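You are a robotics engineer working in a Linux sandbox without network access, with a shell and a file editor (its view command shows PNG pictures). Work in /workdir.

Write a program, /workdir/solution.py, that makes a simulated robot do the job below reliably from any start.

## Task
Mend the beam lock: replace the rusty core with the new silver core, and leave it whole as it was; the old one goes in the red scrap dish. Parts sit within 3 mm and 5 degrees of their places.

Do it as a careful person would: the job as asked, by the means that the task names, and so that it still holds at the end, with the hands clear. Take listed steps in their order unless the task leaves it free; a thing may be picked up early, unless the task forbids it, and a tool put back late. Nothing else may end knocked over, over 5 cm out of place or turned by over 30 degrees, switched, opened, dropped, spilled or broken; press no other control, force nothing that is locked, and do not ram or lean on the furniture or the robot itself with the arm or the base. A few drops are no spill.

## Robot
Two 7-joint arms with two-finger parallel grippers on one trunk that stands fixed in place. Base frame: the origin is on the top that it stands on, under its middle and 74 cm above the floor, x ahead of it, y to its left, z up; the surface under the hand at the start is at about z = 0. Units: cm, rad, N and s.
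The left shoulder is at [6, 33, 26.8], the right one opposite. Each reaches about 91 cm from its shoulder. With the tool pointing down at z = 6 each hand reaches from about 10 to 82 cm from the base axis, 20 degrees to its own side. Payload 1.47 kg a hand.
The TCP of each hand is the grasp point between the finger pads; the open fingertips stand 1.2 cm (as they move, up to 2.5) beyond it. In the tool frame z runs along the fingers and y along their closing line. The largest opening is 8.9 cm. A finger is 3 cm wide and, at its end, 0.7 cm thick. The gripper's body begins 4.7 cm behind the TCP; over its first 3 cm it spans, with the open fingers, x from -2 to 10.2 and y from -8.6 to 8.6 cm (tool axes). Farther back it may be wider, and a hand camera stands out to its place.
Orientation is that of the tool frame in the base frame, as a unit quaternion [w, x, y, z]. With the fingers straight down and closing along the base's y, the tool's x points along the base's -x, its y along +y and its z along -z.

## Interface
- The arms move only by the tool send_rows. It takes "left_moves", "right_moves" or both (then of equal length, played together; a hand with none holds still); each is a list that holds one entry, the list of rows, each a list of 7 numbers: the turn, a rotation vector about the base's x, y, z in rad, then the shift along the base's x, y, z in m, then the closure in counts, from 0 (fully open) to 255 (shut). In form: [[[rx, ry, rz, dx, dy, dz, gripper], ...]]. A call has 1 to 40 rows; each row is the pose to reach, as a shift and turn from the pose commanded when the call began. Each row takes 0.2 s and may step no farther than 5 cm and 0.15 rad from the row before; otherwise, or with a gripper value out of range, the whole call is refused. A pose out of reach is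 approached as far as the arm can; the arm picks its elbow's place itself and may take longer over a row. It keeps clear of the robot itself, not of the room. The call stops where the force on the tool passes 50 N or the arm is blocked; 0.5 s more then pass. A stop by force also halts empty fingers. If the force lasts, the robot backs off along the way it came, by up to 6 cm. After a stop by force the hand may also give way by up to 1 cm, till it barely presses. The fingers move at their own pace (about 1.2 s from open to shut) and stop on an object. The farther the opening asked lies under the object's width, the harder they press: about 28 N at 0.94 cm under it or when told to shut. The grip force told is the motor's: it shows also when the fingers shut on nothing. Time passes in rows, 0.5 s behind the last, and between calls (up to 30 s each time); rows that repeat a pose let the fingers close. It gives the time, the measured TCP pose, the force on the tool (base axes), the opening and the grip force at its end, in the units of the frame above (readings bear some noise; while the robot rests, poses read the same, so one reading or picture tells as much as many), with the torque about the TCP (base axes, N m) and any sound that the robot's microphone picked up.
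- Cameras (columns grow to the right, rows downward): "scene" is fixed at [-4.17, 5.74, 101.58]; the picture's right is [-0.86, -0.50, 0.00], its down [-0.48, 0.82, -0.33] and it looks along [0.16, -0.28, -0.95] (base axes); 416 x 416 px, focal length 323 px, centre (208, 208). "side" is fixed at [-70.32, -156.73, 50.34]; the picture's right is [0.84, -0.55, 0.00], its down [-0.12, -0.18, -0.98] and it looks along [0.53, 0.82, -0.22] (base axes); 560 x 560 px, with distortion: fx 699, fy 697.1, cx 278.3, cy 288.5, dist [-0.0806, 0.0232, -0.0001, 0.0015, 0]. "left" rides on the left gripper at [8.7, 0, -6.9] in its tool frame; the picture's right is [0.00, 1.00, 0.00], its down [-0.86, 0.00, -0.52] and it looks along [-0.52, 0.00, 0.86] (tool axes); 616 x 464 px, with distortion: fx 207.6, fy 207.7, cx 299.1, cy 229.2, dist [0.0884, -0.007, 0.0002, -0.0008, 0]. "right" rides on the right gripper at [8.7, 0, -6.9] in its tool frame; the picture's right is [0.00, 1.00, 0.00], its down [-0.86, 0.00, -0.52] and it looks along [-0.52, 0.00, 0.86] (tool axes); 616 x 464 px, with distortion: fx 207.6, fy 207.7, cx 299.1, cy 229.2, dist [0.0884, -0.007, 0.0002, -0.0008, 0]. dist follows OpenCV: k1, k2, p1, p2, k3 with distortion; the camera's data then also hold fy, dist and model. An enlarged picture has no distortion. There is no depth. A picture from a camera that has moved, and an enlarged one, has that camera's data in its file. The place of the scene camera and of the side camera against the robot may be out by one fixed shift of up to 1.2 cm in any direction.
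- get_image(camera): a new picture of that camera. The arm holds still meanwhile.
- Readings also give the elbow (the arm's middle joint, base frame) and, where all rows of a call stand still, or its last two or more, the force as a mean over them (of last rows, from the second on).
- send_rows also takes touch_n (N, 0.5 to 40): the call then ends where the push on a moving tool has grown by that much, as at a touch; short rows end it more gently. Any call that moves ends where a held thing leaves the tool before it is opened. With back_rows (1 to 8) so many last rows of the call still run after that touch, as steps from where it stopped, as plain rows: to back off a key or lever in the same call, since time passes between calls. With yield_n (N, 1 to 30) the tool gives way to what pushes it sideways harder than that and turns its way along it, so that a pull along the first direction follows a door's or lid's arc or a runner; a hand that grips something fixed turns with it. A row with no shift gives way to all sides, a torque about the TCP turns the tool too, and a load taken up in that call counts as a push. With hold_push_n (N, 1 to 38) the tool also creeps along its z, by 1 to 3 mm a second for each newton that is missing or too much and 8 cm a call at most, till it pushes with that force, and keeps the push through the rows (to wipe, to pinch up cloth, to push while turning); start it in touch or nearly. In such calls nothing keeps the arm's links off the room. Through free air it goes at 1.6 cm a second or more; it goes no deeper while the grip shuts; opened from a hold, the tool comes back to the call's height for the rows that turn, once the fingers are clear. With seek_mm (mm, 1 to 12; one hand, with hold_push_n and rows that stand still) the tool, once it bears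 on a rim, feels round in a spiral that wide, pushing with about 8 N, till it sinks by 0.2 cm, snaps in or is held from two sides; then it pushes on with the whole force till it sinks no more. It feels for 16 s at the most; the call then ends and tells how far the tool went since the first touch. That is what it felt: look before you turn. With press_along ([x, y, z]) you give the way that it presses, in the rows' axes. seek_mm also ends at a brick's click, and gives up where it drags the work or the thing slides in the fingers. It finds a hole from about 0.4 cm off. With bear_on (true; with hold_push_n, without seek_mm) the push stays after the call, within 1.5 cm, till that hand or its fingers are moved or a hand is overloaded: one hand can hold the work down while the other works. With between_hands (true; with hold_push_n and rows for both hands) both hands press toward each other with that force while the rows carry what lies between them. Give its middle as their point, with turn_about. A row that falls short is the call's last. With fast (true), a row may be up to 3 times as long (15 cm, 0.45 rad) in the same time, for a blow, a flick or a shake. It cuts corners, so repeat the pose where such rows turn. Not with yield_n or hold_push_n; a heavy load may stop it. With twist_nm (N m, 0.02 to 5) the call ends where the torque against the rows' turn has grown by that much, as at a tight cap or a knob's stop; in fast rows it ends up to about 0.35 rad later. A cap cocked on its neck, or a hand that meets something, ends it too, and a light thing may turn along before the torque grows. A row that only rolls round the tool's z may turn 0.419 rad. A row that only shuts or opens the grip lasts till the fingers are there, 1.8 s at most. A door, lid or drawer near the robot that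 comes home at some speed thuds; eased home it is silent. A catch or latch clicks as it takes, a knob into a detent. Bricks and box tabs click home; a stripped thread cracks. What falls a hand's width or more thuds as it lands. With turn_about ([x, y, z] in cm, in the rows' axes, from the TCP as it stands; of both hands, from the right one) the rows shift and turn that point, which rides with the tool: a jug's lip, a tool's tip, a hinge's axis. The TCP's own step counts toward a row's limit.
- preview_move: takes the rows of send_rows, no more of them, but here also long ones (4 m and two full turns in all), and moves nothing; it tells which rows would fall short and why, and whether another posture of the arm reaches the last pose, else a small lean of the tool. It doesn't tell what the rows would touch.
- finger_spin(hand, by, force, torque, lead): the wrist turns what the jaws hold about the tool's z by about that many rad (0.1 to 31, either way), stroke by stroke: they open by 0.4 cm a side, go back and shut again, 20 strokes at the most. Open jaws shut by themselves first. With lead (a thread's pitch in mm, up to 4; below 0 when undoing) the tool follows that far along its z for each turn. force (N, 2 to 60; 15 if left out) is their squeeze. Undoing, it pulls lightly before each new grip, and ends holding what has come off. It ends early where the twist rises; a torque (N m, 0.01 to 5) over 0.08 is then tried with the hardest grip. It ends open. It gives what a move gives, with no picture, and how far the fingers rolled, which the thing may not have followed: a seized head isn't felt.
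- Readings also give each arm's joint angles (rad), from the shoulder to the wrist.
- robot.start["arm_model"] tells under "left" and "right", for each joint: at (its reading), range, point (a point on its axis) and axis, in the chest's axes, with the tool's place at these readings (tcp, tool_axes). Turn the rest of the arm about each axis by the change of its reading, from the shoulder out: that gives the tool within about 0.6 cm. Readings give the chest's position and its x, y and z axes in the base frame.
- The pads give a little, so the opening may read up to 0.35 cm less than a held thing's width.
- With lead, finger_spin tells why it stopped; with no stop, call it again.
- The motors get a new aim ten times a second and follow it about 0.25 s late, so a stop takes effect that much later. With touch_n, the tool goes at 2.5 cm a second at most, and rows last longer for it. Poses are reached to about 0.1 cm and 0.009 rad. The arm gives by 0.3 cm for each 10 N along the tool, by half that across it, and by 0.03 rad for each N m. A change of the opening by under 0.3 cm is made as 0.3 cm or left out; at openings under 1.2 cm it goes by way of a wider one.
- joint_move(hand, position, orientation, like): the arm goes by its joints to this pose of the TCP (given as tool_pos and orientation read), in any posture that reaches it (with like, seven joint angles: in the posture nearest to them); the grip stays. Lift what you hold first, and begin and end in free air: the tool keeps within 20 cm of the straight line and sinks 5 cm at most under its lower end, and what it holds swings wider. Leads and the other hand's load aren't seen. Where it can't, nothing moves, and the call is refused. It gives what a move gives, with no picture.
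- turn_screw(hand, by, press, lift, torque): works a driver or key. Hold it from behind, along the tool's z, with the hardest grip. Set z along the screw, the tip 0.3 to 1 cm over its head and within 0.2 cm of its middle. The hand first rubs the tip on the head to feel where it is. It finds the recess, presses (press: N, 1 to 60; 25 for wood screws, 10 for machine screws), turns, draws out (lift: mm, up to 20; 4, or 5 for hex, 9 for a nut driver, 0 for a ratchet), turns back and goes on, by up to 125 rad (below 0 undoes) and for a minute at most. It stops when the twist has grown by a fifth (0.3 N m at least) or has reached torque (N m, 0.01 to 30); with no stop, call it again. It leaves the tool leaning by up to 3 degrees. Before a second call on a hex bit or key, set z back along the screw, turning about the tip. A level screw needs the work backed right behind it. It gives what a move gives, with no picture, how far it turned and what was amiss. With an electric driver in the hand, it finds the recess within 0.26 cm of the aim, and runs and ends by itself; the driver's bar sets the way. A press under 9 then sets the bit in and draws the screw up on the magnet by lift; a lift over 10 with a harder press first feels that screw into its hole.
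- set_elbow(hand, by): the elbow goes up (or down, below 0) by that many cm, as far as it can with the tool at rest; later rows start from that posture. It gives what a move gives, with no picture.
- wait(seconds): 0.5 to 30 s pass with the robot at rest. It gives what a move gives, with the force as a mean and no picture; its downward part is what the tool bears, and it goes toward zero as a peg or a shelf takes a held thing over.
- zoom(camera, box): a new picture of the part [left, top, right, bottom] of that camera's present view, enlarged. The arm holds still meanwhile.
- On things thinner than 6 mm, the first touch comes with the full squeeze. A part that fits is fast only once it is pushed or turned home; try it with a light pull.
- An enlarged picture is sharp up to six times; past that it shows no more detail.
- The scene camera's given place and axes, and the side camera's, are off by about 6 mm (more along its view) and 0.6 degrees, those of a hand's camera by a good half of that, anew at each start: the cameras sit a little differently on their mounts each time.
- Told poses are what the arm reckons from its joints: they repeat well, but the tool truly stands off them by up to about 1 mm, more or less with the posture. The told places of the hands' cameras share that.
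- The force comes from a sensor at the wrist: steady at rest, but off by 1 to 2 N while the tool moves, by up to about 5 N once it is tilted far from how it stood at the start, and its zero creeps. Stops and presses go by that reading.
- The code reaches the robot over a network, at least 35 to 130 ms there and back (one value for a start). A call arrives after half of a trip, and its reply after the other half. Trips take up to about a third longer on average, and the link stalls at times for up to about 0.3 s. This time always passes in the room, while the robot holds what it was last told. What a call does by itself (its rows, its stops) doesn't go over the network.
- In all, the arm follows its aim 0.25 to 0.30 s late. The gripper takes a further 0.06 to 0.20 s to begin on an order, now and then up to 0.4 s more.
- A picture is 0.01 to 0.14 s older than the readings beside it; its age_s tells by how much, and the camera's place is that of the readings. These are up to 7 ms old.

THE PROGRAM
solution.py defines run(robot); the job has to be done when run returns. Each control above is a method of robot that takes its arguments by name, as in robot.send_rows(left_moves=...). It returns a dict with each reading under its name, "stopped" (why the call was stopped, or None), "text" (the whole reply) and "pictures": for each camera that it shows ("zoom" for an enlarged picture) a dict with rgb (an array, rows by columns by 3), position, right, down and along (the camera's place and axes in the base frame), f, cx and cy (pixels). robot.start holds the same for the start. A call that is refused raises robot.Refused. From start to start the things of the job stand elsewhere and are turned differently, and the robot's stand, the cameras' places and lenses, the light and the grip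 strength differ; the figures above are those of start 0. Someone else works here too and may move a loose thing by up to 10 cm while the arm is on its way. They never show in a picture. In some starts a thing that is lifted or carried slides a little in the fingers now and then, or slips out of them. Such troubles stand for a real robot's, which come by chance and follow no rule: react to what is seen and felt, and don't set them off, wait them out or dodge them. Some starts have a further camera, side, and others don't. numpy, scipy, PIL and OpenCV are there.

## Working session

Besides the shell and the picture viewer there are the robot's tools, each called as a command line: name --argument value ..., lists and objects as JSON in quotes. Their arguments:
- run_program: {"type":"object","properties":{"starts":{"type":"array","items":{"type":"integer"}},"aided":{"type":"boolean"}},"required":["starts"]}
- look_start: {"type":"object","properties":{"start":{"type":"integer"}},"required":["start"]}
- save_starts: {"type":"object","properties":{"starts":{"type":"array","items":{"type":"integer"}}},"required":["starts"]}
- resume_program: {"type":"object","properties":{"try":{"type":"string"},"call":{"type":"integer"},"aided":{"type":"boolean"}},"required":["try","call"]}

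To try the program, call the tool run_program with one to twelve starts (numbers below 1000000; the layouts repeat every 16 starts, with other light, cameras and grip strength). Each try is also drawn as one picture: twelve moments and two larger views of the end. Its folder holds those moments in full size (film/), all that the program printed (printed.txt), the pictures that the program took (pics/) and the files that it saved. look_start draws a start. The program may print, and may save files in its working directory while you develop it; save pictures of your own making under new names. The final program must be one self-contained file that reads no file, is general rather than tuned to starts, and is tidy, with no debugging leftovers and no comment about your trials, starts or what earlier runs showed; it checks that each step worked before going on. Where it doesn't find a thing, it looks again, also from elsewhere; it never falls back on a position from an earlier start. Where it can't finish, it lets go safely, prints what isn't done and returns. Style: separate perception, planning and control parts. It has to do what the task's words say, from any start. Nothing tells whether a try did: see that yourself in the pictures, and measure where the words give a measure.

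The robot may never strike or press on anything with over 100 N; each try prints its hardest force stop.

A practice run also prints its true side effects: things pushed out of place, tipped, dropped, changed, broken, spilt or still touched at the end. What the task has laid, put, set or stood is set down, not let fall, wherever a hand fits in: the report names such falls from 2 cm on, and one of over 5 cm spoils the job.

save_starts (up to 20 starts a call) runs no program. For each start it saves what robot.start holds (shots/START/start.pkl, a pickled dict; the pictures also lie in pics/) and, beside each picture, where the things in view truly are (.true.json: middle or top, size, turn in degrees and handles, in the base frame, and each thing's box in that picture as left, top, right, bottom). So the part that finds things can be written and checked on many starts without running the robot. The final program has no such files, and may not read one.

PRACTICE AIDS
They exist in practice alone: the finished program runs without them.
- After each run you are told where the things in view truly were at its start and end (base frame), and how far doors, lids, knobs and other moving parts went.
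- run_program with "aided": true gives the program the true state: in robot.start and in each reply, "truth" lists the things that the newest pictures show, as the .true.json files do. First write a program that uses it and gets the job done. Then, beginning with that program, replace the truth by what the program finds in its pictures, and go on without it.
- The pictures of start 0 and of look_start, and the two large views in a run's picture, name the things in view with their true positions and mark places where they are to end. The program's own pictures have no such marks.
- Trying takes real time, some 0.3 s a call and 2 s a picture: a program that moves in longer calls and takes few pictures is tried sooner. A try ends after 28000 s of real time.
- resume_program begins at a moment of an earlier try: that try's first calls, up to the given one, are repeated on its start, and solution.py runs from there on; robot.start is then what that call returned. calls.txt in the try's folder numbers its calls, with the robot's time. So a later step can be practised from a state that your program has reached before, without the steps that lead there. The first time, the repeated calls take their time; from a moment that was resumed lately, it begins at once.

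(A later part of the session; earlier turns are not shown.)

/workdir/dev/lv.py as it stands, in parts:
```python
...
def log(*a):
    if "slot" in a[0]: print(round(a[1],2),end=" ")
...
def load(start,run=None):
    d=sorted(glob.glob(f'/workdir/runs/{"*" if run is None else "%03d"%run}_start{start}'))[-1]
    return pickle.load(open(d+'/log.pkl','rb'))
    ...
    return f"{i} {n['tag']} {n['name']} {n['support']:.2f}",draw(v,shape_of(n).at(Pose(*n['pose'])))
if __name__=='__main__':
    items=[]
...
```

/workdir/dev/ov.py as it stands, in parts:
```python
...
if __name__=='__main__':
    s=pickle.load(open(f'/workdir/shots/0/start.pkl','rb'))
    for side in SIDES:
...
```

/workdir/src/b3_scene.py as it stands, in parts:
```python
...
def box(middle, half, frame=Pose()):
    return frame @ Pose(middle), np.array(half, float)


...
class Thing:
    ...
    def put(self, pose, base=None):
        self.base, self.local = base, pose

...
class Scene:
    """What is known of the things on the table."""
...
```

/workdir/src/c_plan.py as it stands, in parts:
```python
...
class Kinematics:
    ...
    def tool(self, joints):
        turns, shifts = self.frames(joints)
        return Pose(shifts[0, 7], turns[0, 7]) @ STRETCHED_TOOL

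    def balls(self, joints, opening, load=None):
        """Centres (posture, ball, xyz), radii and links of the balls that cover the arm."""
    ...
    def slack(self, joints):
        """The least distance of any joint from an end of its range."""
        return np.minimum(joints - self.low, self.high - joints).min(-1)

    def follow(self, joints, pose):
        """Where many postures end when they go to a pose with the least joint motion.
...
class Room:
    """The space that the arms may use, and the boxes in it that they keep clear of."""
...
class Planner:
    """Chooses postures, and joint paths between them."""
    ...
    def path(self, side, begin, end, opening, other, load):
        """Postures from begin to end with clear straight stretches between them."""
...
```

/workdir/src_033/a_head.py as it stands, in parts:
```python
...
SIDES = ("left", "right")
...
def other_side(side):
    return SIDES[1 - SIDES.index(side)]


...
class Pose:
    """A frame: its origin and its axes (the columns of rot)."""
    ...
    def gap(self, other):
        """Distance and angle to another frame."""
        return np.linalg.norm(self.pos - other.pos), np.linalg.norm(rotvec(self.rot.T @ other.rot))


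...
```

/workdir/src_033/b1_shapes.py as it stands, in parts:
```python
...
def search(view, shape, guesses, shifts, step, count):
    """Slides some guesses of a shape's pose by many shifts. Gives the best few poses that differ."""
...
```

View /workdir/runs/036_start239/film.png

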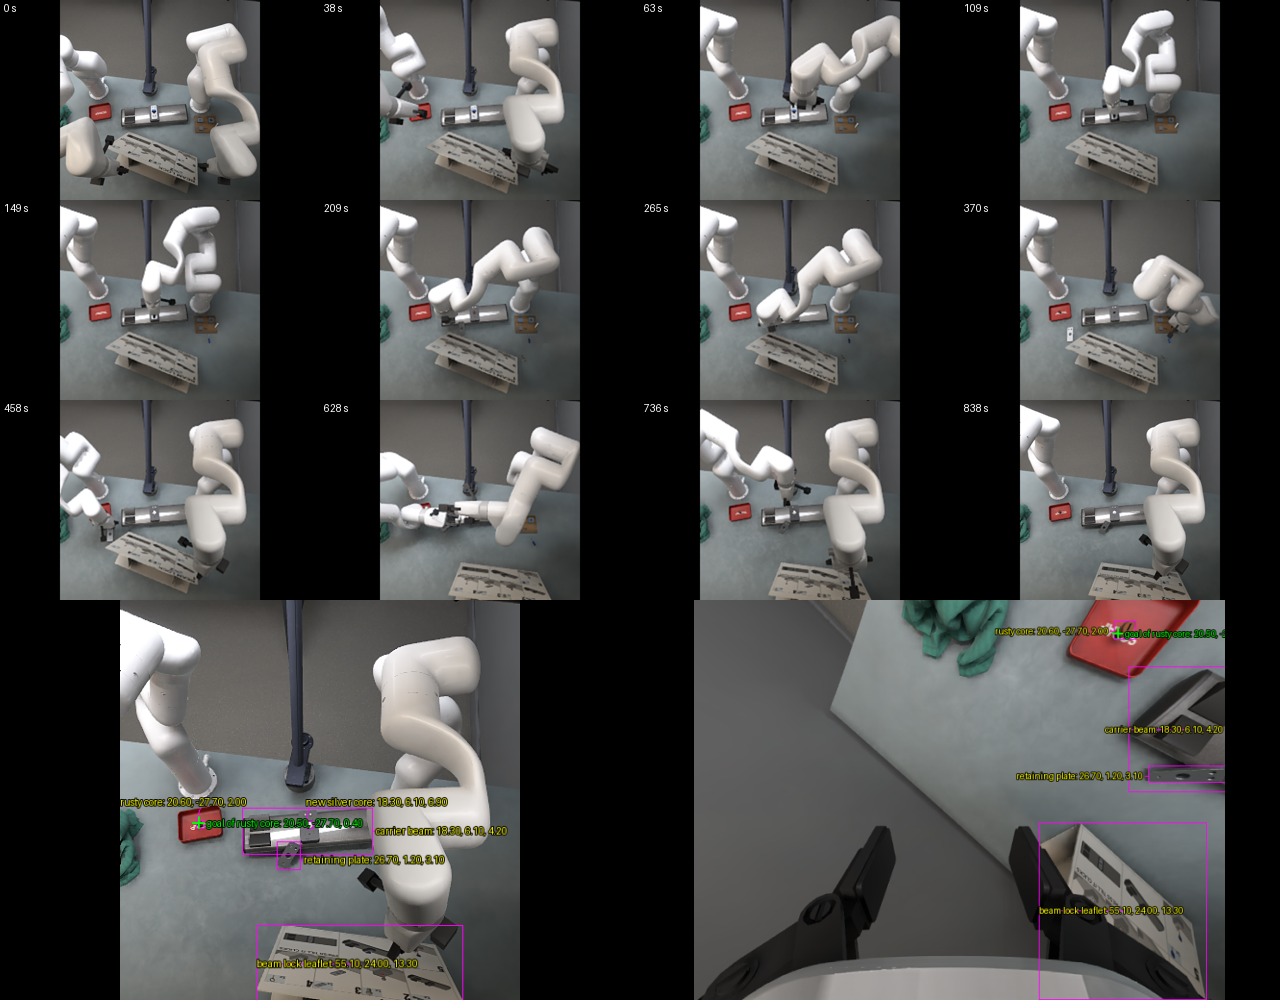

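```bash
cd /workdir; grep -c 'jm None' runs/03*/log.txt | grep -v ':0'; echo; grep -c 'refused' runs/03*/log.txt | grep -v ':0' | tr '\n' ' '; grep -h refused runs/03*/log.txt | sed 's/\[.*//' | sort | uniq -c; grep -c joint_move runs/03*/calls.txt | awk -F: '{s+=$2} END{print s}'; grep joint_move runs/036_start239/calls.txt | sed -n '40,42p' | cut -c1-400; grep '^36[01] ' runs/036_start239/replies.txt | cut -c1-600; cd dev;  python lv.py 239: 48 49 50 52 53 54
```

```text
runs/030_start6/log.txt:2
runs/031_start195/log.txt:2
runs/031_start198/log.txt:1
runs/032_start216/log.txt:1
runs/033_start228/log.txt:3
runs/033_start230/log.txt:1
runs/033_start234/log.txt:1
runs/033_start235/log.txt:1
runs/034_start233/log.txt:3
runs/035_start255/log.txt:1
runs/036_start239/log.txt:7

runs/031_start195/log.txt:1 runs/031_start201/log.txt:5 runs/032_start213/log.txt:5 runs/032_start218/log.txt:11 runs/032_start222/log.txt:2 runs/033_start225/log.txt:5 runs/033_start226/log.txt:3 runs/033_start227/log.txt:3 runs/033_start228/log.txt:1 runs/033_start229/log.txt:6 runs/033_start230/log.txt:5 runs/033_start233/log.txt:2 runs/033_start234/log.txt:10 runs/033_start235/log.txt:10 runs/034_start228/log.txt:4 runs/034_start233/log.txt:3 runs/035_start15/log.txt:4 runs/036_start15/log.txt:3 runs/036_start239/log.txt:6      89    refused it found no way there; nothing moved 
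3660
227 395.8 s joint_move
228 397.9 s joint_move
239 411.5 s joint_move
360 joint_move t=579.5 left_tool_pos=[61.33, 42.46, 47.26] left_orientation=[-0.406, 0.591, -0.499, 0.487] left_force=[0.3, 0.6, 1.2] left_moment=[-0.01, 0.09, -0.04] left_grip_width=4.72 left_grip_force=0.1 left_joint angles=[2.019, 0.199, -2.571, 2.185, -1.169, -0.634, -0.312]
361 joint_move t=581.0 stopped=stopped (left hand): the force on the tool passed its limit at 78 N (the readings are from after the stop); the commanded pose is now the measured one left_tool_pos=[60.85, 45.52, 26.56] left_orientation=[-0.247, 0.828, -0.347, 0.365] left_force=[2.0, -0.7, 5.3] left_moment=[0.06, 0.35, 0.16] left_grip_width=5.01 left_grip_force=0.1 left_joint angles=[2.005, 0.007, -2.443, 2.299, -1.312, -0.199, 0.171] stops so far=1, the hardest at 78 N stopped (left hand)=the force on the tool passed its limit at 78 N (the readings are from after the stop); the commanded pose i
```

View /workdir/dev/m.png

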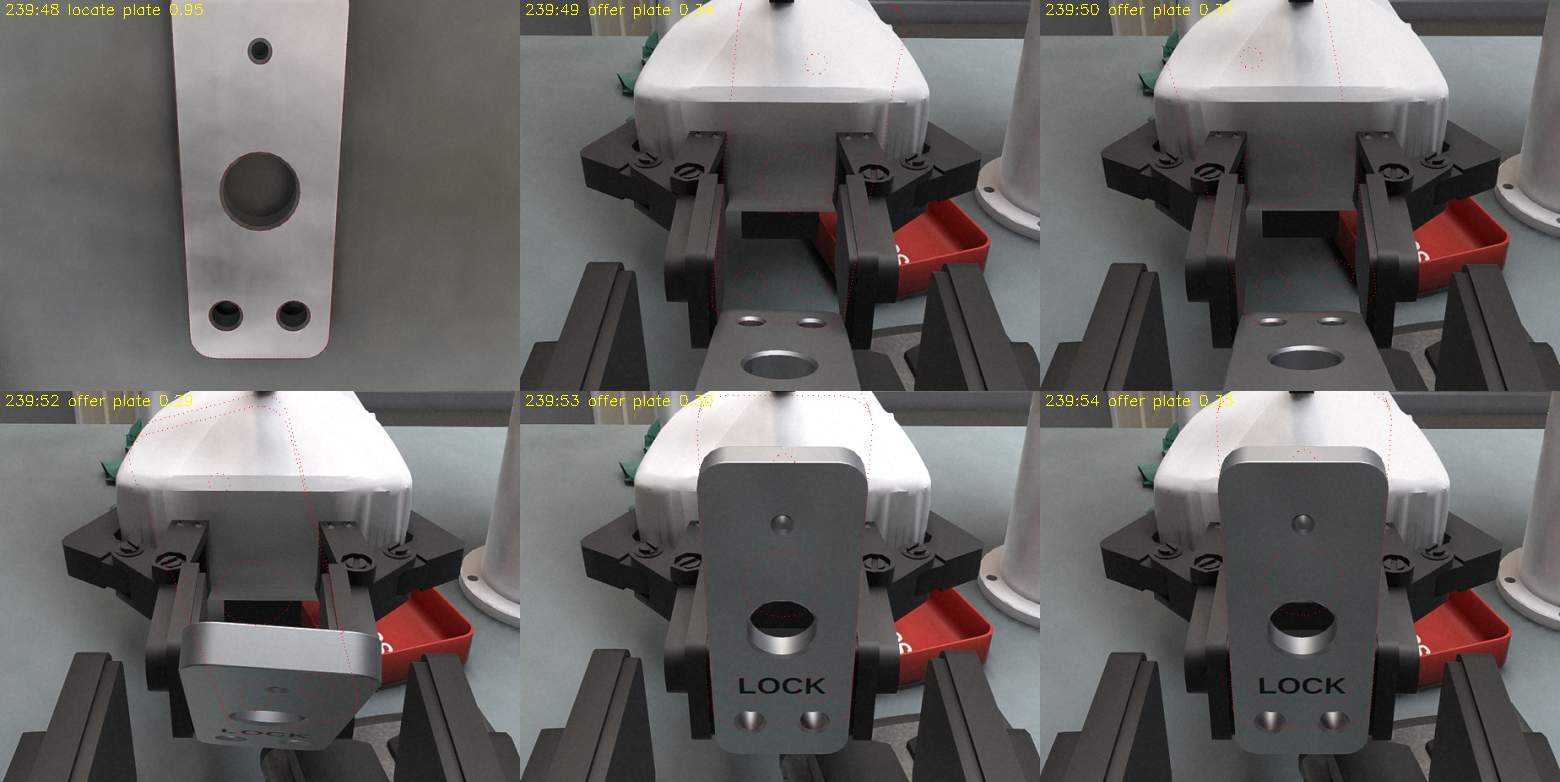

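```bash
cd /workdir/dev; cat > jm.py <<'E'
from lv import *
import re,os
start=pickle.load(open('/workdir/shots/0/start.pkl','rb')); sc=Scene(); sc.leaflet.put(Pose([500,0,0])); room=Room(sc); room.low[:]=-200; room.high[:]=200; room.fixed=[box([500,0,0],[1,1,1])]
P=Planner(start,room)
def parts(side,q,other,opening=4):
    arm=P.arms[side]; c,r,l=arm.balls(q,opening); c=c[0]; t,tr,tl=P.arms[other_side(side)].balls(other,4); t=t[0]
    g=lambda a,b:(cdist(c[a],c[b])-r[a][:,None]-r[b]).min()
    o={'oth':(cdist(c[l>1],t)-r[l>1][:,None]-tr).min()}
    for a,b in((0,3),(0,4),(0,5),(0,6),(0,7),(1,4),(1,5),(1,6),(1,7),(2,5),(2,6),(2,7),(3,5),(3,6),(3,7),(4,7),(5,7)): o[f'{a}{b}']=g(l==a,l==b)
    return o
def nums(s): return np.array([float(x) for x in re.findall(r'-?\d+\.?\d*(?:e-?\d+)?',s)])
GOOD=[];STRAY=[];REF=[]
for d in sorted(glob.glob('/workdir/runs/0[23]*_start*')):
    if not os.path.exists(d+'/replies.txt') or not os.path.exists(d+'/log.txt'): continue
    cur={s:Planner.REST for s in SIDES}; moves=[]; states=[]
    for l in open(d+'/replies.txt'):
        m=re.search(r'(left|right)_joint angles=\[([^\]]*)\]',l)
        if not m: continue
        s,q=m[1],nums(m[2])
        if ' joint_move ' in l[:18] and 'stopped' not in l: moves.append((s,cur[s],q,cur[other_side(s)]))
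        cur[s]=q; states.append((s,q,cur[other_side(s)]))
    for l in open(d+'/log.txt'):
        if l.startswith('   jm None'):
            dev=nums(l[10:]); e=[P.arms[s].tool(q).gap(P.arms[s].tool(q-dev)) for s,b,q,o in moves]; k=np.argmin([a+20*b+5*(np.abs((m[2]-dev-m[1])*[1.25,1.25,1.25,1.25,1,1,.6]).max()>1.3) for (a,b),m in zip(e,moves)])
            s,b,q,o=moves[k]; STRAY.append((d[-12:],s,b,q-dev,o,q,e[k][0]))
        if 'refused it found' in l:
            v=nums(l); b,like=v[:7],v[7:]; s,q,o=min(states,key=lambda x:np.abs(x[1]-b).max()); REF.append((d[-12:],s,b,like,o))
    GOOD+=moves
if __name__=='__main__':
  print(len(GOOD),len(STRAY),len(REF))
  for d,s,b,like,o,q,e in STRAY:
    p=parts(s,like,o); print(d[-8:],s[0],like,'dev %.1f'%np.abs(q-like).max(),'step %.1f'%np.abs(b-like).max(),'e%.1f'%e,'slack %.2f'%P.arms[s].slack(like),' '.join(f'{k}:{v:.1f}' for k,v in p.items() if v<4),'free %.1f'%P.arms[s].follow(like[None],P.arms[s].tool(like))[1][0],P.arms[s].tool(like).pos.round())
E
python jm.py
```

```text
4510 27 109
start196 l [ 1.72  0.05 -1.32  1.71 -0.05  1.57 -2.31] dev 0.3 step 0.3 e0.3 slack 0.75  free 3.3 [47. 17. 33.]
start207 r [ 1.63 -0.02 -0.96  2.04  0.19  1.61  2.38] dev 0.6 step 0.7 e0.2 slack 0.67  free 7.5 [30. -8. 23.]
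start195 l [ 1.27  0.05 -0.79  1.67  0.04  1.48 -2.12] dev 0.5 step 1.0 e0.6 slack 0.94  free 7.5 [48. 10. 34.]
start196 l [ 1.72  0.05 -1.32  1.71 -0.06  1.58 -2.31] dev 0.3 step 0.4 e0.3 slack 0.75  free 3.3 [47. 17. 33.]
0_start6 l [ 1.12  0.01 -0.63  1.68  0.01  1.48 -2.44] dev 0.6 step 0.7 e0.3 slack 0.62  free 8.4 [48. 11. 35.]
0_start6 l [ 0.8   0.05 -0.47  1.69  0.03  1.48 -2.37] dev 0.4 step 0.4 e0.3 slack 0.68  free 9.1 [51. 17. 33.]
start195 l [ 0.83  0.03 -0.45  1.66  0.07  1.47 -2.04] dev 0.5 step 0.7 e0.2 slack 1.01  free 8.9 [50. 14. 35.]
start195 l [ 0.82  0.03 -0.44  1.66  0.07  1.47 -2.04] dev 0.5 step 0.7 e0.2 slack 1.01  free 8.9 [50. 14. 35.]
start198 l [ 0.22  0.   -0.15  2.59 -0.45  0.51 -0.57] dev 0.4 step 0.9 e0.0 slack 0.57  free 7.6 [45. 33.  7.]
start216 l [ 1.88 -0.02 -1.08  1.81 -0.29  1.41 -1.52] dev 0.7 step 0.7 e0.2 slack 1.18  free 5.9 [43.  5. 31.]
start228 r [ 0.63 -0.   -0.04  1.51 -0.19  1.68 -2.66] dev 0.5 step 1.0 e0.5 slack 0.40  free 9.1 [ 46. -12.  42.]
start228 l [ 1.8   0.03 -1.11  1.71 -0.14  1.33 -0.66] dev 0.6 step 0.7 e0.2 slack 1.25  free 5.2 [47.  3. 35.]
start228 r [ 1.67  0.03 -0.84  2.35 -0.09  1.24 -0.42] dev 0.6 step 0.6 e0.1 slack 0.81  free 8.6 [ 29. -12.  11.]
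start230 l [ 2.04  0.03 -1.45  1.8   0.07  1.06 -1.74] dev 0.4 step 0.4 e0.1 slack 1.01  free 1.5 [50.  1. 34.]
start234 l [-1.64  1.38 -2.66  2.91  0.76 -0.61 -0.04] dev 0.4 step 0.4 e0.4 slack 0.25  free 5.8 [ 2. 11. 64.]
start235 r [ 2.64 -1.01  0.55  2.03  2.5  -1.42 -2.63] dev 4.3 step 0.8 e0.2 slack 0.24 57:3.9 free 13.1 [ -6. -28.  55.]
start233 l [ 2.76  0.02 -1.59  2.32  0.64  0.83 -0.35] dev 0.5 step 0.4 e0.2 slack 0.30  free 0.7 [ 17. -11.  16.]
start233 l [ 1.46  0.02 -1.05  1.72  0.05  1.54 -2.41] dev 0.5 step 0.5 e0.1 slack 0.64  free 5.8 [47. 14. 33.]
start233 l [ 2.06  0.05 -0.86  2.63 -0.   -0.17  2.24] dev 0.3 step 0.4 e0.4 slack 0.53  free 0.7 [ 25. -13.  14.]
start255 l [-0.33  0.02 -0.05  1.76  0.1   1.48  2.56] dev 0.6 step 0.7 e0.2 slack 0.50  free 10.3 [49. 48. 32.]
start239 l [ 2.49 -0.3  -2.13  2.45 -1.13 -1.18 -0.33] dev 3.3 step 0.6 e0.2 slack 0.48  free 8.4 [41. -2. 38.]
start239 l [ 2.37 -0.69 -2.46  2.79 -1.72 -1.12 -0.13] dev 1.5 step 0.6 e0.1 slack 0.37  free 8.7 [28.  8. 22.]
start239 l [ 1.67 -0.69 -1.46  2.78 -0.73 -0.68 -0.48] dev 1.2 step 0.6 e0.2 slack 0.38  free 6.4 [47.  9. 33.]
start239 l [ 2.43 -0.66 -2.51  2.79 -1.69 -1.17 -0.14] dev 1.5 step 0.6 e0.3 slack 0.36  free 8.9 [28.  7. 22.]
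start239 l [-0.71  0.66  0.63  2.8  -1.69 -1.17 -0.15] dev 0.6 step 0.4 e0.6 slack 0.36  free 8.9 [28.  7. 22.]
start239 l [ 2.4  -0.51 -2.28  2.74 -1.51 -1.18 -0.16] dev 2.5 step 0.5 e0.2 slack 0.42  free 8.4 [31.  4. 27.]
start239 r [ 1.77 -1.01 -1.58  2.6  -1.79 -0.61  0.06] dev 0.7 step 1.2 e0.4 slack 0.56  free 5.1 [36. -6. 37.]
```

```bash
cd /workdir/dev; cat > y.py <<'E'
from jm import *
def feats(s,b,like,o):
    arm=P.arms[s]; J=np.linspace(b,like,9); T=np.array([arm.tool(q).pos for q in J]); sink=min(T[0,2],T[-1,2])-T[:,2].min()
    ps=[parts(s,q,o) for q in J[::2]]; p={k:min(x[k] for x in ps) for k in ps[0]}
    return dict(p,sink=sink,slack=arm.slack(J).min(),z=T[-1,2])
seen=[]
for d,s,b,like,o in REF:
    if any(np.abs(like-x).max()<0.25 for x in seen): continue
    seen.append(like); f=feats(s,b,like,o)
    print(d[-3:],s[0],like,'sink %.1f'%f['sink'],'sl %.2f'%f['slack'],' '.join(f'{k}:{v:.1f}' for k,v in f.items() if v<5 and k[:2] not in('si','sl','z')),P.arms[s].tool(like).pos.round())
print()
for d,s,b,like,o,q,e in STRAY:
    if np.abs(q-like).max()>0.65:
        f=feats(s,b,like,o); print(d[-3:],s[0],b,like,q,'sink %.1f'%f['sink'],' '.join(f'{k}:{v:.1f}' for k,v in f.items() if v<7 and k[:2] not in('si','sl','z')))
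F=[feats(s,b,q,o) for s,b,q,o in GOOD[::4]]
print({k:np.percentile([f[k] for f in F],[0.3,1,5] if k!='sink' else [95,99,99.7]).round(1).tolist() for k in F[0]})
E
python y.py
```

```text
195 l [ 1.85  0.17 -1.25  2.17 -1.67 -0.5  -0.6 ] sink 0.0 sl 0.99 57:4.9 [ 38. -12.  26.]
195 l [ 1.35  0.19 -0.98  1.89 -1.63 -0.75 -0.91] sink 0.0 sl 0.91 57:4.9 [ 47. -10.  38.]
195 r [ 0.92  0.16 -1.69  2.5  -1.9  -0.3  -0.55] sink 0.0 sl 0.66 57:4.9 [ 44. -53.  12.]
195 r [ 0.69 -0.79 -1.02  2.64  1.43 -0.73  1.45] sink 0.0 sl 0.52 57:4.9 [ 38. -63.  22.]
197 l [ 0.69  0.24 -1.53  2.62 -1.62 -0.52  2.6 ] sink 0.0 sl 0.45 57:4.9 [42. 50. 10.]
197 l [ 0.76 -0.89 -0.37  2.8   0.67  0.34  0.01] sink 0.0 sl 0.36 57:4.9 [41. 15. 34.]
197 l [ 1.01 -0.94 -0.61  2.79  0.44  0.4   0.23] sink 0.0 sl 0.37 57:4.9 [39. 12. 33.]
197 l [ 0.46 -0.92 -0.1   2.79  0.88  0.41 -0.16] sink 0.0 sl 0.37 57:4.9 [41. 17. 37.]
197 l [ 0.63 -0.92 -0.16  2.78  0.86  0.41  1.16] sink 0.0 sl 0.38 57:4.9 [39. 12. 37.]
197 l [ 0.9  -0.92 -0.38  2.77  0.68  0.45  1.34] sink 0.0 sl 0.38 57:4.9 [37.  9. 36.]
197 l [ 0.37 -1.03  0.08  2.76  1.05  0.48  0.97] sink 0.0 sl 0.38 57:4.9 [38. 13. 42.]
198 l [ 1.01  0.88  0.66  1.05 -0.49  1.37  1.29] sink 0.0 sl 1.10 oth:3.1 57:4.9 [ 20. -32.  17.]
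198 l [ 1.46  0.94 -0.14  0.92  0.12  1.29  1.05] sink 0.0 sl 0.97 oth:2.0 57:4.9 [ 18. -35.  13.]
195 l [ 1.54  0.29 -0.67  2.13 -1.34 -0.26 -0.7 ] sink 0.0 sl 1.03 57:4.9 [ 34. -21.  20.]
201 l [ 1.67 -0.56 -0.55  2.61  2.07 -0.65 -2.39] sink 0.0 sl 0.55 57:4.9 [34. 10. 22.]
201 l [ 1.43 -0.53 -0.29  2.64  1.8  -0.36 -2.1 ] sink 0.0 sl 0.52 57:4.9 [35.  3. 27.]
201 l [ 2.17  0.08 -1.4   2.36  0.79  1.32  1.71] sink 0.1 sl 0.73 57:4.9 [20. -1. 15.]
201 l [ 1.99  0.06 -1.14  2.21  0.5   1.2   1.77] sink 1.6 sl 0.73 57:4.9 [25. -3. 17.]
213 l [ 0.45 -0.95 -0.38  2.78  1.55 -0.19 -0.06] sink 0.0 sl 0.31 57:4.9 [45. 40. 36.]
213 l [ 0.84 -0.99 -0.54  2.79  0.95  0.21  0.84] sink 0.0 sl 0.37 57:4.9 [44. 19. 38.]
218 l [ 1.38 -0.21 -1.48  2.59  0.5  -1.23 -1.36] sink 0.0 sl 0.36 57:4.8 [54. 53. 40.]
218 r [ 2.22 -0.43 -0.74  2.45  1.55 -0.29 -2.39] sink 0.0 sl 0.66 oth:4.6 57:4.9 [24. 14. 30.]
218 r [ 1.58 -0.19 -1.63  2.32  0.67  1.18 -0.8 ] sink 0.0 sl 0.63 57:4.9 [ 44. -21.  18.]
218 r [ 1.42 -0.36 -1.46  2.74  0.78  1.39 -0.87] sink 0.0 sl 0.42 57:4.9 [ 23. -13.  18.]
218 l [ 2.07 -0.26 -1.34  2.39  0.09  1.6   0.29] sink 0.1 sl 0.71 57:4.9 [19. 15. 17.]
218 l [ 1.98 -0.3  -1.46  2.48  0.11  1.73 -0.08] sink 0.0 sl 0.68 57:4.9 [16. 20. 17.]
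218 l [ 1.82 -0.41 -1.27  2.54 -0.02  1.68 -0.48] sink 0.0 sl 0.62 57:4.9 [16. 22. 16.]
218 l [ 2.3  -0.44 -1.19  2.43  1.87 -0.25  1.26] sink 0.0 sl 0.73 57:4.9 [35. -5. 19.]
222 l [ 1.59 -0.41 -0.38  2.58  1.46 -0.02  1.44] sink 0.0 sl 0.58 57:4.9 [29. -8. 27.]
225 l [ 0.52 -0.87 -0.82  2.65  1.26 -0.18  0.83] sink 0.0 sl 0.48 57:4.9 [47. 54. 32.]
226 l [ 1.44  0.07 -0.83  2.73 -0.4  -0.12  0.11] sink 0.0 sl 0.43 57:4.9 [40.  5.  8.]
227 l [ 1.4   0.13 -0.77  2.19 -1.79 -0.53 -0.61] sink 0.0 sl 0.97 57:4.9 [ 35. -11.  23.]
228 r [ 0.85 -0.65 -0.21  2.85  2.15 -0.2  -0.88] sink 0.0 sl 0.31 57:4.9 [ 38. -20.  19.]
229 l [ 0.63  0.39 -1.7   2.56 -2.05 -0.84  2.41] sink 0.0 sl 0.54 57:4.9 [33. 50. 11.]
229 l [ 0.87  0.68 -1.95  2.69 -2.02 -0.74  2.72] sink 0.2 sl 0.33 57:4.9 [28. 53. 10.]
229 l [ 0.85 -0.7  -0.07  2.73  1.31  0.43  1.01] sink 0.0 sl 0.43 57:4.9 [33.  1. 32.]
229 l [ 1.19 -0.64 -0.37  2.7   1.44  0.19  0.87] sink 0.0 sl 0.46 57:4.9 [36.  1. 30.]
230 r [ 1.61 -0.32 -0.86  2.52 -0.95 -0.01  0.66] sink 0.0 sl 0.64 57:4.9 [38.  7. 28.]
230 l [ 1.72 -0.19 -0.88  2.42 -1.21  0.01  0.46] sink 0.0 sl 0.69 57:4.9 [ 35. -11.  26.]
230 l [ 1.83  0.   -1.01  2.49 -1.3  -0.16  0.13] sink 0.0 sl 0.67 57:4.9 [ 31. -10.  17.]
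230 l [ 2.38 -0.39 -1.25  2.42 -1.3   0.48 -1.55] sink 0.0 sl 0.67 57:4.9 [ 29. -12.  21.]
233 l [ 1.89 -0.66 -0.5   2.75  1.81 -0.55 -2.32] sink 0.0 sl 0.41 57:4.9 [27.  2. 23.]
234 l [ 2.04 -0.31 -1.33  2.49 -0.4  -0.74  1.38] sink 0.2 sl 0.54 57:4.9 [45. -7. 42.]
234 l [ 0.93 -0.99 -0.51  2.78  1.02  0.21  0.58] sink 0.0 sl 0.38 57:4.9 [42. 15. 38.]
235 r [-0.29 -0.92 -0.59  3.07 -0.49  1.43  0.14] sink 0.0 sl 0.09 07:1.7 16:5.0 17:4.2 25:4.4 57:4.9 [ 11. -42.   9.]
235 r [-0.74 -0.82 -0.03  3.09 -0.13  1.31 -0.19] sink 0.0 sl 0.07 07:1.9 17:4.6 25:4.3 57:4.9 [ 11. -42.   9.]
235 r [ 1.87  0.96 -2.47  3.08  0.34  1.36 -0.61] sink 0.0 sl 0.08 07:2.0 15:4.9 17:4.3 25:4.2 57:4.9 [ 11. -42.   9.]
235 r [ 2.56  0.84  2.92  3.09 -0.26  1.34 -0.08] sink 0.0 sl 0.07 07:1.7 17:4.5 25:4.0 57:4.9 [ 11. -42.   9.]
235 r [ 0.97 -0.58 -1.47  2.76  2.55 -1.05 -2.53] sink 0.7 sl 0.40 07:1.9 17:4.0 57:4.9 [ 11. -42.   9.]
228 l [ 1.   -0.49  0.13  2.65  1.72  0.01  1.25] sink 0.0 sl 0.51 57:4.9 [32. -3. 28.]
228 l [ 0.58 -0.68  0.02  2.7   1.93 -0.24  1.81] sink 0.0 sl 0.46 57:4.9 [44. 22. 31.]
228 l [ 2.67 -0.04 -1.56  2.53 -1.24  0.41 -2.64] sink 0.2 sl 0.20 57:4.9 [28. -7. 11.]
233 l [ 2.3   0.12 -1.41  2.18  0.62  1.33  0.06] sink 1.3 sl 0.44 57:4.9 [21. -4. 18.]
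t15 l [ 2.18  1.28 -2.87  3.02  0.26  1.4   0.65] sink 0.0 sl 0.14 57:4.9 [19. 43. 17.]
t15 l [ 0.69 -0.96 -0.21  2.74  1.99 -0.11  0.31] sink 0.0 sl 0.42 57:4.9 [43. 23. 37.]
t15 l [ 0.34 -0.71 -0.22  2.63  2.33 -0.07 -0.23] sink 0.0 sl 0.50 57:4.9 [47. 34. 32.]
239 l [ 0.84 -0.87 -0.36  2.77  2.07 -0.37  0.16] sink 0.0 sl 0.39 57:4.9 [41. 27. 27.]
239 r [-0.26  0.77  0.46  2.75 -1.39 -1.3  -0.35] sink 0.0 sl 0.36 57:4.8 [28. -2. 18.]
239 r [ 2.18 -0.47 -1.94  2.73 -1.37 -1.22 -0.32] sink 0.0 sl 0.43 57:4.9 [32. -3. 34.]

216 l [ 1.35  0.08 -0.34  1.92 -0.18  1.19 -1.69] [ 1.88 -0.02 -1.08  1.81 -0.29  1.41 -1.52] [ 1.22 -0.01 -0.43  1.81 -0.28  1.41 -1.53] sink 0.0 57:4.9
235 r [ 2.69 -0.26  1.16  2.26  2.37 -1.23 -2.58] [ 2.64 -1.01  0.55  2.03  2.5  -1.42 -2.63] [-1.52 -0.82  0.07  2.18 -1.12  2.88  1.36] sink 0.0 57:3.9
239 l [ 2.38 -0.15 -1.93  2.24 -0.84 -0.54 -0.71] [ 2.49 -0.3  -2.13  2.45 -1.13 -1.18 -0.33] [ 2.02 -1.2  -1.14  2.39  2.18  0.07  2.42] sink 0.1 57:4.9
239 l [ 2.26 -0.08 -2.12  2.48 -2.03 -1.16 -0.15] [ 2.37 -0.69 -2.46  2.79 -1.72 -1.12 -0.13] [ 1.28 -1.65 -1.99  3.08 -0.57  0.36 -1.41] sink 0.0 oth:4.7 57:4.9
239 l [ 1.21 -0.74 -1.08  2.71 -0.14 -0.28 -0.76] [ 1.67 -0.69 -1.46  2.78 -0.73 -0.68 -0.48] [ 1.82 -1.3  -1.18  2.83  0.44 -0.59 -1.71] sink 0.0 57:4.9
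239 l [ 2.26 -0.08 -2.12  2.48 -2.03 -1.16 -0.15] [ 2.43 -0.66 -2.51  2.79 -1.69 -1.17 -0.14] [ 1.28 -1.65 -1.99  3.08 -0.57  0.36 -1.41] sink 0.0 oth:4.6 57:4.9
239 l [ 2.31  0.   -1.95  2.34 -1.07 -0.87 -0.24] [ 2.4  -0.51 -2.28  2.74 -1.51 -1.18 -0.16] [ 1.61 -1.41 -1.28  2.96  0.98  0.14 -2.43] sink 0.0 oth:5.2 57:4.9
239 r [ 1.87 -0.56 -2.36  2.85 -1.77 -0.92 -1.16] [ 1.77 -1.01 -1.58  2.6  -1.79 -0.61  0.06] [ 1.89 -0.32 -1.77  2.62 -1.47 -1.24  0.  ] sink 0.0 57:4.9
{'oth': [1.9, 3.0, 4.4], '03': [13.5, 14.9, 16.7], '04': [19.8, 22.5, 25.0], '05': [10.7, 15.3, 18.9], '06': [9.9, 13.1, 16.3], '07': [4.2, 5.3, 9.2], '14': [11.7, 12.3, 13.9], '15': [5.3, 6.5, 9.2], '16': [4.6, 5.9, 8.9], '17': [3.1, 3.9, 6.7], '25': [4.1, 5.8, 7.8], '26': [7.6, 8.5, 11.2], '27': [5.0, 7.3, 11.1], '35': [7.7, 8.2, 9.4], '36': [14.7, 15.0, 17.0], '37': [13.4, 16.3, 18.6], '47': [8.6, 9.6, 12.0], '57': [3.7, 4.7, 4.9], 'sink': [0.7, 1.7, 2.6], 'slack': [0.1, 0.1, 0.2], 'z': [7.0, 8.6, 11.1]}
```

```bash
cd /workdir/dev; cat > y.py <<'E'
from lv import *
L=load(239)
for i in range(47,56): print(i,L[i]['call'],L[i]['truth']['beam lock leaflet']['centre'],L[i]['truth']['retaining plate']['centre'],L[i]['truth']['retaining plate']['tilt'])
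E
python y.py; awk '$1>=300 && $1<=362' ../runs/036_start239/replies.txt | grep -v 'preview\|zoom' | sed -E 's/(left|right)_orientation=\[[^]]*\]//; s/(left|right)_moment=\[[^]]*\]//; s/(left|right)_grip_force=[0-9.]*//; s/(left|right)_grip_width=[0-9.]*//; s/_tool_pos//; s/(left|right)_force=/F/; s/(left|right)_joint angles=/q/; s/joint_move/jm/; s/([0-9]\.[0-9][0-9])[0-9]/\1/g; s/,//g' | cut -c1-130 | sed -n '1,60p'
```

```text
47 274 [43.7, 10.8, 13.3] [33.8, -18.1, 2.9] 142
48 279 [43.7, 10.8, 13.3] [33.8, -18.1, 2.9] 142
49 312 [39.8, 20.1, 13.3] [28.1, 3.2, 18.5] 155
50 339 [47.8, 24.8, 13.3] [28.0, 3.1, 18.6] 152
51 357 [50.0, 25.9, 13.3] [28.0, 3.4, 18.0] 164
52 386 [55.1, 24.0, 13.3] [27.9, 2.7, 20.1] 126
53 406 [55.1, 24.0, 13.3] [28.0, 0.8, 20.9] 94
54 424 [55.1, 24.0, 13.3] [28.0, 0.8, 20.9] 94
55 459 [55.1, 24.0, 13.3] [26.7, 1.1, 3.1] 140
300 jm t=487.2 left=[60.13 -1.11 44.81]  F[-0.7 -0.2 0.5]    q[2.50 0.08 -2.02 2.02 -0.55 0.02 -1.02]
301 jm t=488.7 left=[53.83 -3.81 38.95]  F[-0.3 -0.6 0.7]    q[2.37 -0.14 -1.93 2.24 -0.84 -0.53 -0.71]
302 jm t=493.1 left=[41.08 -1.69 38.24]  F[-0.4 -0.1 0.3]    q[2.01 -1.20 -1.13 2.38 2.18 0.07 2.42]
303 jm t=495.2 left=[38.84 -4.4 35.5]  F[-0.4 -0.7 0.6]    q[2.16 -1.25 -1.10 2.41 1.66 -0.13 2.34]
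304 jm t=497.0 left=[50.38 -2.11 38.05]  F[-0.5 -0.3 0.4]    q[2.22 -1.20 -1.15 2.33 0.98 -0.35 2.00]
305 jm t=498.6 left=[56.43 0.65 49.56]  F[-0.6 -0.5 0.2]    q[2.27 -1.13 -1.19 2.26 0.30 -0.55 1.67]
306 jm t=499.9 left=[53.0 -1.12 42.26]  F[-0.1 -0.8 0.9]    q[2.30 -1.12 -1.46 2.42 -0.23 -0.71 1.27]
307 jm t=501.3 left=[43.55 -2.14 36.38]  F[-0.4 -0.6 0.5]    q[2.32 -1.12 -1.72 2.59 -0.76 -0.86 0.85] the left forearm leant on s
308 jm t=502.9 left=[25.79 1.9 31.44]  F[-0.5 -0.3 0.6]    q[2.35 -1.11 -2.11 2.82 -1.48 -1.06 0.39] the left forearm leant on som
309 jm t=504.3 left=[27.96 7.63 22.05]  F[-1.8 0.2 2.5]    q[2.23 -0.76 -2.37 2.78 -1.76 -1.02 -0.11]
311 send_rows t=505.3 left=[28.04 7.63 22.06]  F[-0.4 -0.4 0.6] left_mean force=[-0.53 -0.34 0.74]    q[2.23 -0.76 -2.37 2.78 -1.7
313 jm t=508.1 left=[30.68 15.02 11.89]  F[-0.3 -0.5 0.6]    q[2.02 -0.28 -2.33 2.85 -1.80 -0.72 -0.31]
314 jm t=509.6 left=[33.94 30.27 7.61]  F[-0.4 -0.7 1.4]    q[1.92 0.27 -2.39 2.93 -1.77 -0.53 -0.55]
315 jm t=510.5 left=[36.08 39.74 8.88]  F[-0.7 -0.6 0.5]    q[1.89 0.41 -2.45 2.92 -1.71 -0.36 -0.63]
316 jm t=512.4 left=[52.23 52.77 33.25]  F[-0.7 -0.4 0.3]    q[2.09 0.40 -2.38 2.34 -0.80 0.58 -0.40]
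317 jm t=514.2 left=[47.14 30.38 42.85]  F[-0.5 -0.3 0.7]    q[2.26 0.40 -2.31 1.75 0.06 1.54 -0.16]
318 send_rows t=515.1 right=[28.0 -1.77 18.39]  F[-0.9 1.4 0.2] right_mean force=[-0.95 1.49 0.26]    q[2.73 -0.82 -2.57 2.75 -1.4
320 send_rows t=516.1 right=[28.0 -1.77 18.39]  F[-1.0 1.5 0.3] right_mean force=[-0.94 1.49 0.27]    q[2.73 -0.82 -2.57 2.75 -1.4
321 jm t=518.7 left=[57.65 33.5 45.62]  F[-0.3 -0.5 0.1]    q[2.18 0.50 -2.18 2.00 -0.39 0.83 -0.15]
322 jm t=520.3 left=[60.78 19.82 40.35]  F[-0.5 -0.6 0.6]    q[2.22 0.55 -2.11 2.26 -0.95 0.11 -0.08]
323 jm t=521.7 left=[56.13 1.89 39.13]  F[-0.7 -0.1 0.3]    q[2.35 0.14 -2.10 2.15 -1.26 -0.41 -0.28]
324 jm t=523.1 left=[42.99 -4.66 43.43]  F[-0.9 -0.5 -0.1]    q[2.36 -0.29 -1.94 2.06 -1.56 -0.91 -0.50]
325 jm t=524.4 left=[27.79 6.6 25.15]  F[-0.2 -0.7 0.6]    q[2.26 -0.08 -2.12 2.47 -2.03 -1.15 -0.14]
326 jm t=527.2 left=[28.03 7.54 22.05]  F[-0.6 -0.7 0.6]    q[1.28 -1.65 -1.99 3.07 -0.57 0.35 -1.41]
327 jm t=532.5 left=[34.6 14.19 23.51]  F[-0.4 -0.3 0.4]    q[1.04 -1.66 -1.92 3.07 -0.49 0.32 -1.51]
328 jm t=534.6 left=[41.43 35.69 29.52]  F[-0.7 -0.5 0.3]    q[0.55 -1.55 -1.39 2.96 -0.18 0.4 -1.42]
329 jm t=535.9 left=[40.65 36.08 35.64]  F[-0.5 0.1 0.3]    q[0.49 -1.41 -0.96 2.85 0.02 0.53 -1.14]
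330 jm t=538.0 left=[38.86 30.07 41.81]  F[-0.6 -0.2 0.4]    q[0.45 -1.26 -0.55 2.74 0.23 0.68 -0.88]
331 jm t=539.8 left=[54.49 23.05 34.59]  F[-0.3 -0.5 0.5]    q[1.21 -0.74 -1.07 2.70 -0.13 -0.28 -0.76]
332 jm t=541.9 left=[46.58 9.3 32.84]  F[-0.6 -0.4 0.8]    q[1.82 -1.30 -1.18 2.83 0.44 -0.59 -1.70]
333 jm t=543.5 left=[47.15 6.61 37.35]  F[-0.4 -0.3 0.6]    q[1.93 -1.24 -1.21 2.77 0.19 -0.66 -1.58]
334 jm t=545.2 left=[43.7 2.43 32.44]  F[-0.1 -0.2 0.3]    q[2.12 -1.00 -1.68 2.76 -0.61 -0.85 -0.98]
335 jm t=546.9 left=[32.1 2.41 27.04]  F[-0.2 -0.3 0.4]    q[2.26 -0.84 -2.11 2.74 -1.43 -0.98 -0.42]
336 jm t=548.0 left=[28.02 7.55 21.99]  F[-0.3 -0.5 0.2]    q[2.26 -0.74 -2.38 2.78 -1.75 -1.03 -0.11]
338 send_rows t=549.1 left=[28.03 7.53 21.99]  F[-0.5 -0.3 0.1] left_mean force=[-0.51 -0.39 0.18]    q[2.26 -0.74 -2.38 2.78 -1.7
340 jm t=551.9 left=[36.68 25.32 14.99]  F[-0.2 -0.3 0.5]    q[1.79 -0.21 -2.43 2.77 -1.86 -0.87 -0.46]
341 jm t=552.9 left=[38.76 35.13 14.16]  F[-0.6 -0.1 0.3]    q[1.62 -0.01 -2.43 2.75 -1.83 -0.80 -0.60]
342 jm t=554.5 left=[54.86 53.7 23.41]  F[-0.6 -0.1 0.6]    q[1.83 0.13 -2.37 2.42 -1.17 -0.04 -0.47]
343 jm t=556.2 left=[55.82 52.94 37.21]  F[-0.5 -0.6 0.5]    q[2.05 0.26 -2.35 2.09 -0.54 0.73 -0.32]
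344 jm t=557.9 left=[47.11 30.44 42.83]  F[-0.7 -0.8 0.7]    q[2.28 0.40 -2.33 1.75 0.05 1.54 -0.16]
345 send_rows t=558.7 right=[27.99 -1.78 18.39]  F[-0.7 1.1 0.2] right_mean force=[-0.83 1.28 0.27]    q[2.73 -0.82 -2.57 2.75 -1.
347 send_rows t=559.8 right=[27.99 -1.78 18.39]  F[-0.7 1.4 0.3] right_mean force=[-0.86 1.29 0.27]    q[2.73 -0.82 -2.57 2.75 -1.
348 jm t=562.7 left=[56.43 44.27 41.18]  F[-0.5 -0.5 0.5]    q[2.19 0.35 -2.4 2.01 -0.20 0.85 -0.46]
349 jm t=564.3 left=[60.64 47.32 37.39]  F[-0.4 -0.1 0.4]    q[2.27 0.26 -2.57 2.29 -0.51 0.15 -0.73]
350 jm t=565.8 left=[57.67 39.73 31.29]  F[-0.2 -0.3 0.2]    q[2.26 0.18 -2.69 2.54 -0.96 -0.54 -0.88]
351 jm t=567.0 left=[54.31 18.53 46.5]  F[-0.9 -0.2 0.4]    q[2.31 0.41 -2.49 2.46 -0.92 -0.90 -0.72]
352 jm t=568.9 left=[41.43 3.92 33.28]  F[-0.6 -0.6 0.3]    q[2.41 0.20 -2.26 2.66 -1.08 -1.14 -0.76]
353 jm t=571.0 left=[36.65 6.77 25.11]  F[-0.3 -0.7 0.4]    q[2.29 -0.26 -2.26 2.73 -1.40 -1.09 -0.46]
354 jm t=572.3 left=[28.02 7.5 22.04]  F[-0.5 -0.5 0.7]    q[2.27 -0.74 -2.38 2.78 -1.74 -1.04 -0.12]
356 send_rows t=573.4 left=[28.06 7.49 22.03]  F[-0.5 -0.6 0.5] left_mean force=[-0.47 -0.56 0.46]    q[2.27 -0.74 -2.38 2.78 -1.7
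358 jm t=576.8 left=[25.38 2.93 26.48]  F[-0.2 -0.6 0.5]    q[2.42 -0.57 -2.23 2.64 -1.78 -1.12 -0.39]
359 jm t=577.9 left=[19.99 -5.63 37.26]  F[-0.6 -0.6 0.2]    q[2.66 -0.30 -2.03 2.32 -1.73 -1.26 -0.75]
360 jm t=579.5 left=[61.33 42.46 47.26]  F[0.3 0.6 1.2]    q[2.01 0.19 -2.57 2.18 -1.16 -0.63 -0.31]
361 jm t=581.0 stopped=stopped (left hand): the force on the tool passed its limit at 78 N (the readings are from after the stop);
362 send_rows t=583.9 left=[61.1 45.14 32.84]  F[-0.9 -0.5 0.5]    q[1.14 0.35 -1.75 2.00 -1.86 -0.55 0.96] left joints allow a tu
```

```bash
cd /workdir; wc -l src/*.py dev/hook.py; ls runs | tail -20; cat dev/build.sh
```

```text
    89 src/a_head.py
   254 src/b1_shapes.py
   116 src/b2_models.py
   456 src/b3_scene.py
   557 src/c_plan.py
   277 src/d_control.py
   488 src/e_job.py
    44 dev/hook.py
  2281 total
033_start225
033_start226
033_start227
033_start228
033_start229
033_start230
033_start231
033_start232
033_start233
033_start234
033_start235
034_start15
034_start224
034_start228
034_start233
035_start15
035_start239
035_start255
036_start15
036_start239
cd /workdir; cat src/a_head.py src/b1_shapes.py src/b2_models.py src/b3_scene.py src/c_plan.py src/d_control.py src/e_job.py dev/hook.py $@ > solution.py; python -m pyflakes solution.py 2>/dev/null; python -c "import solution"
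```

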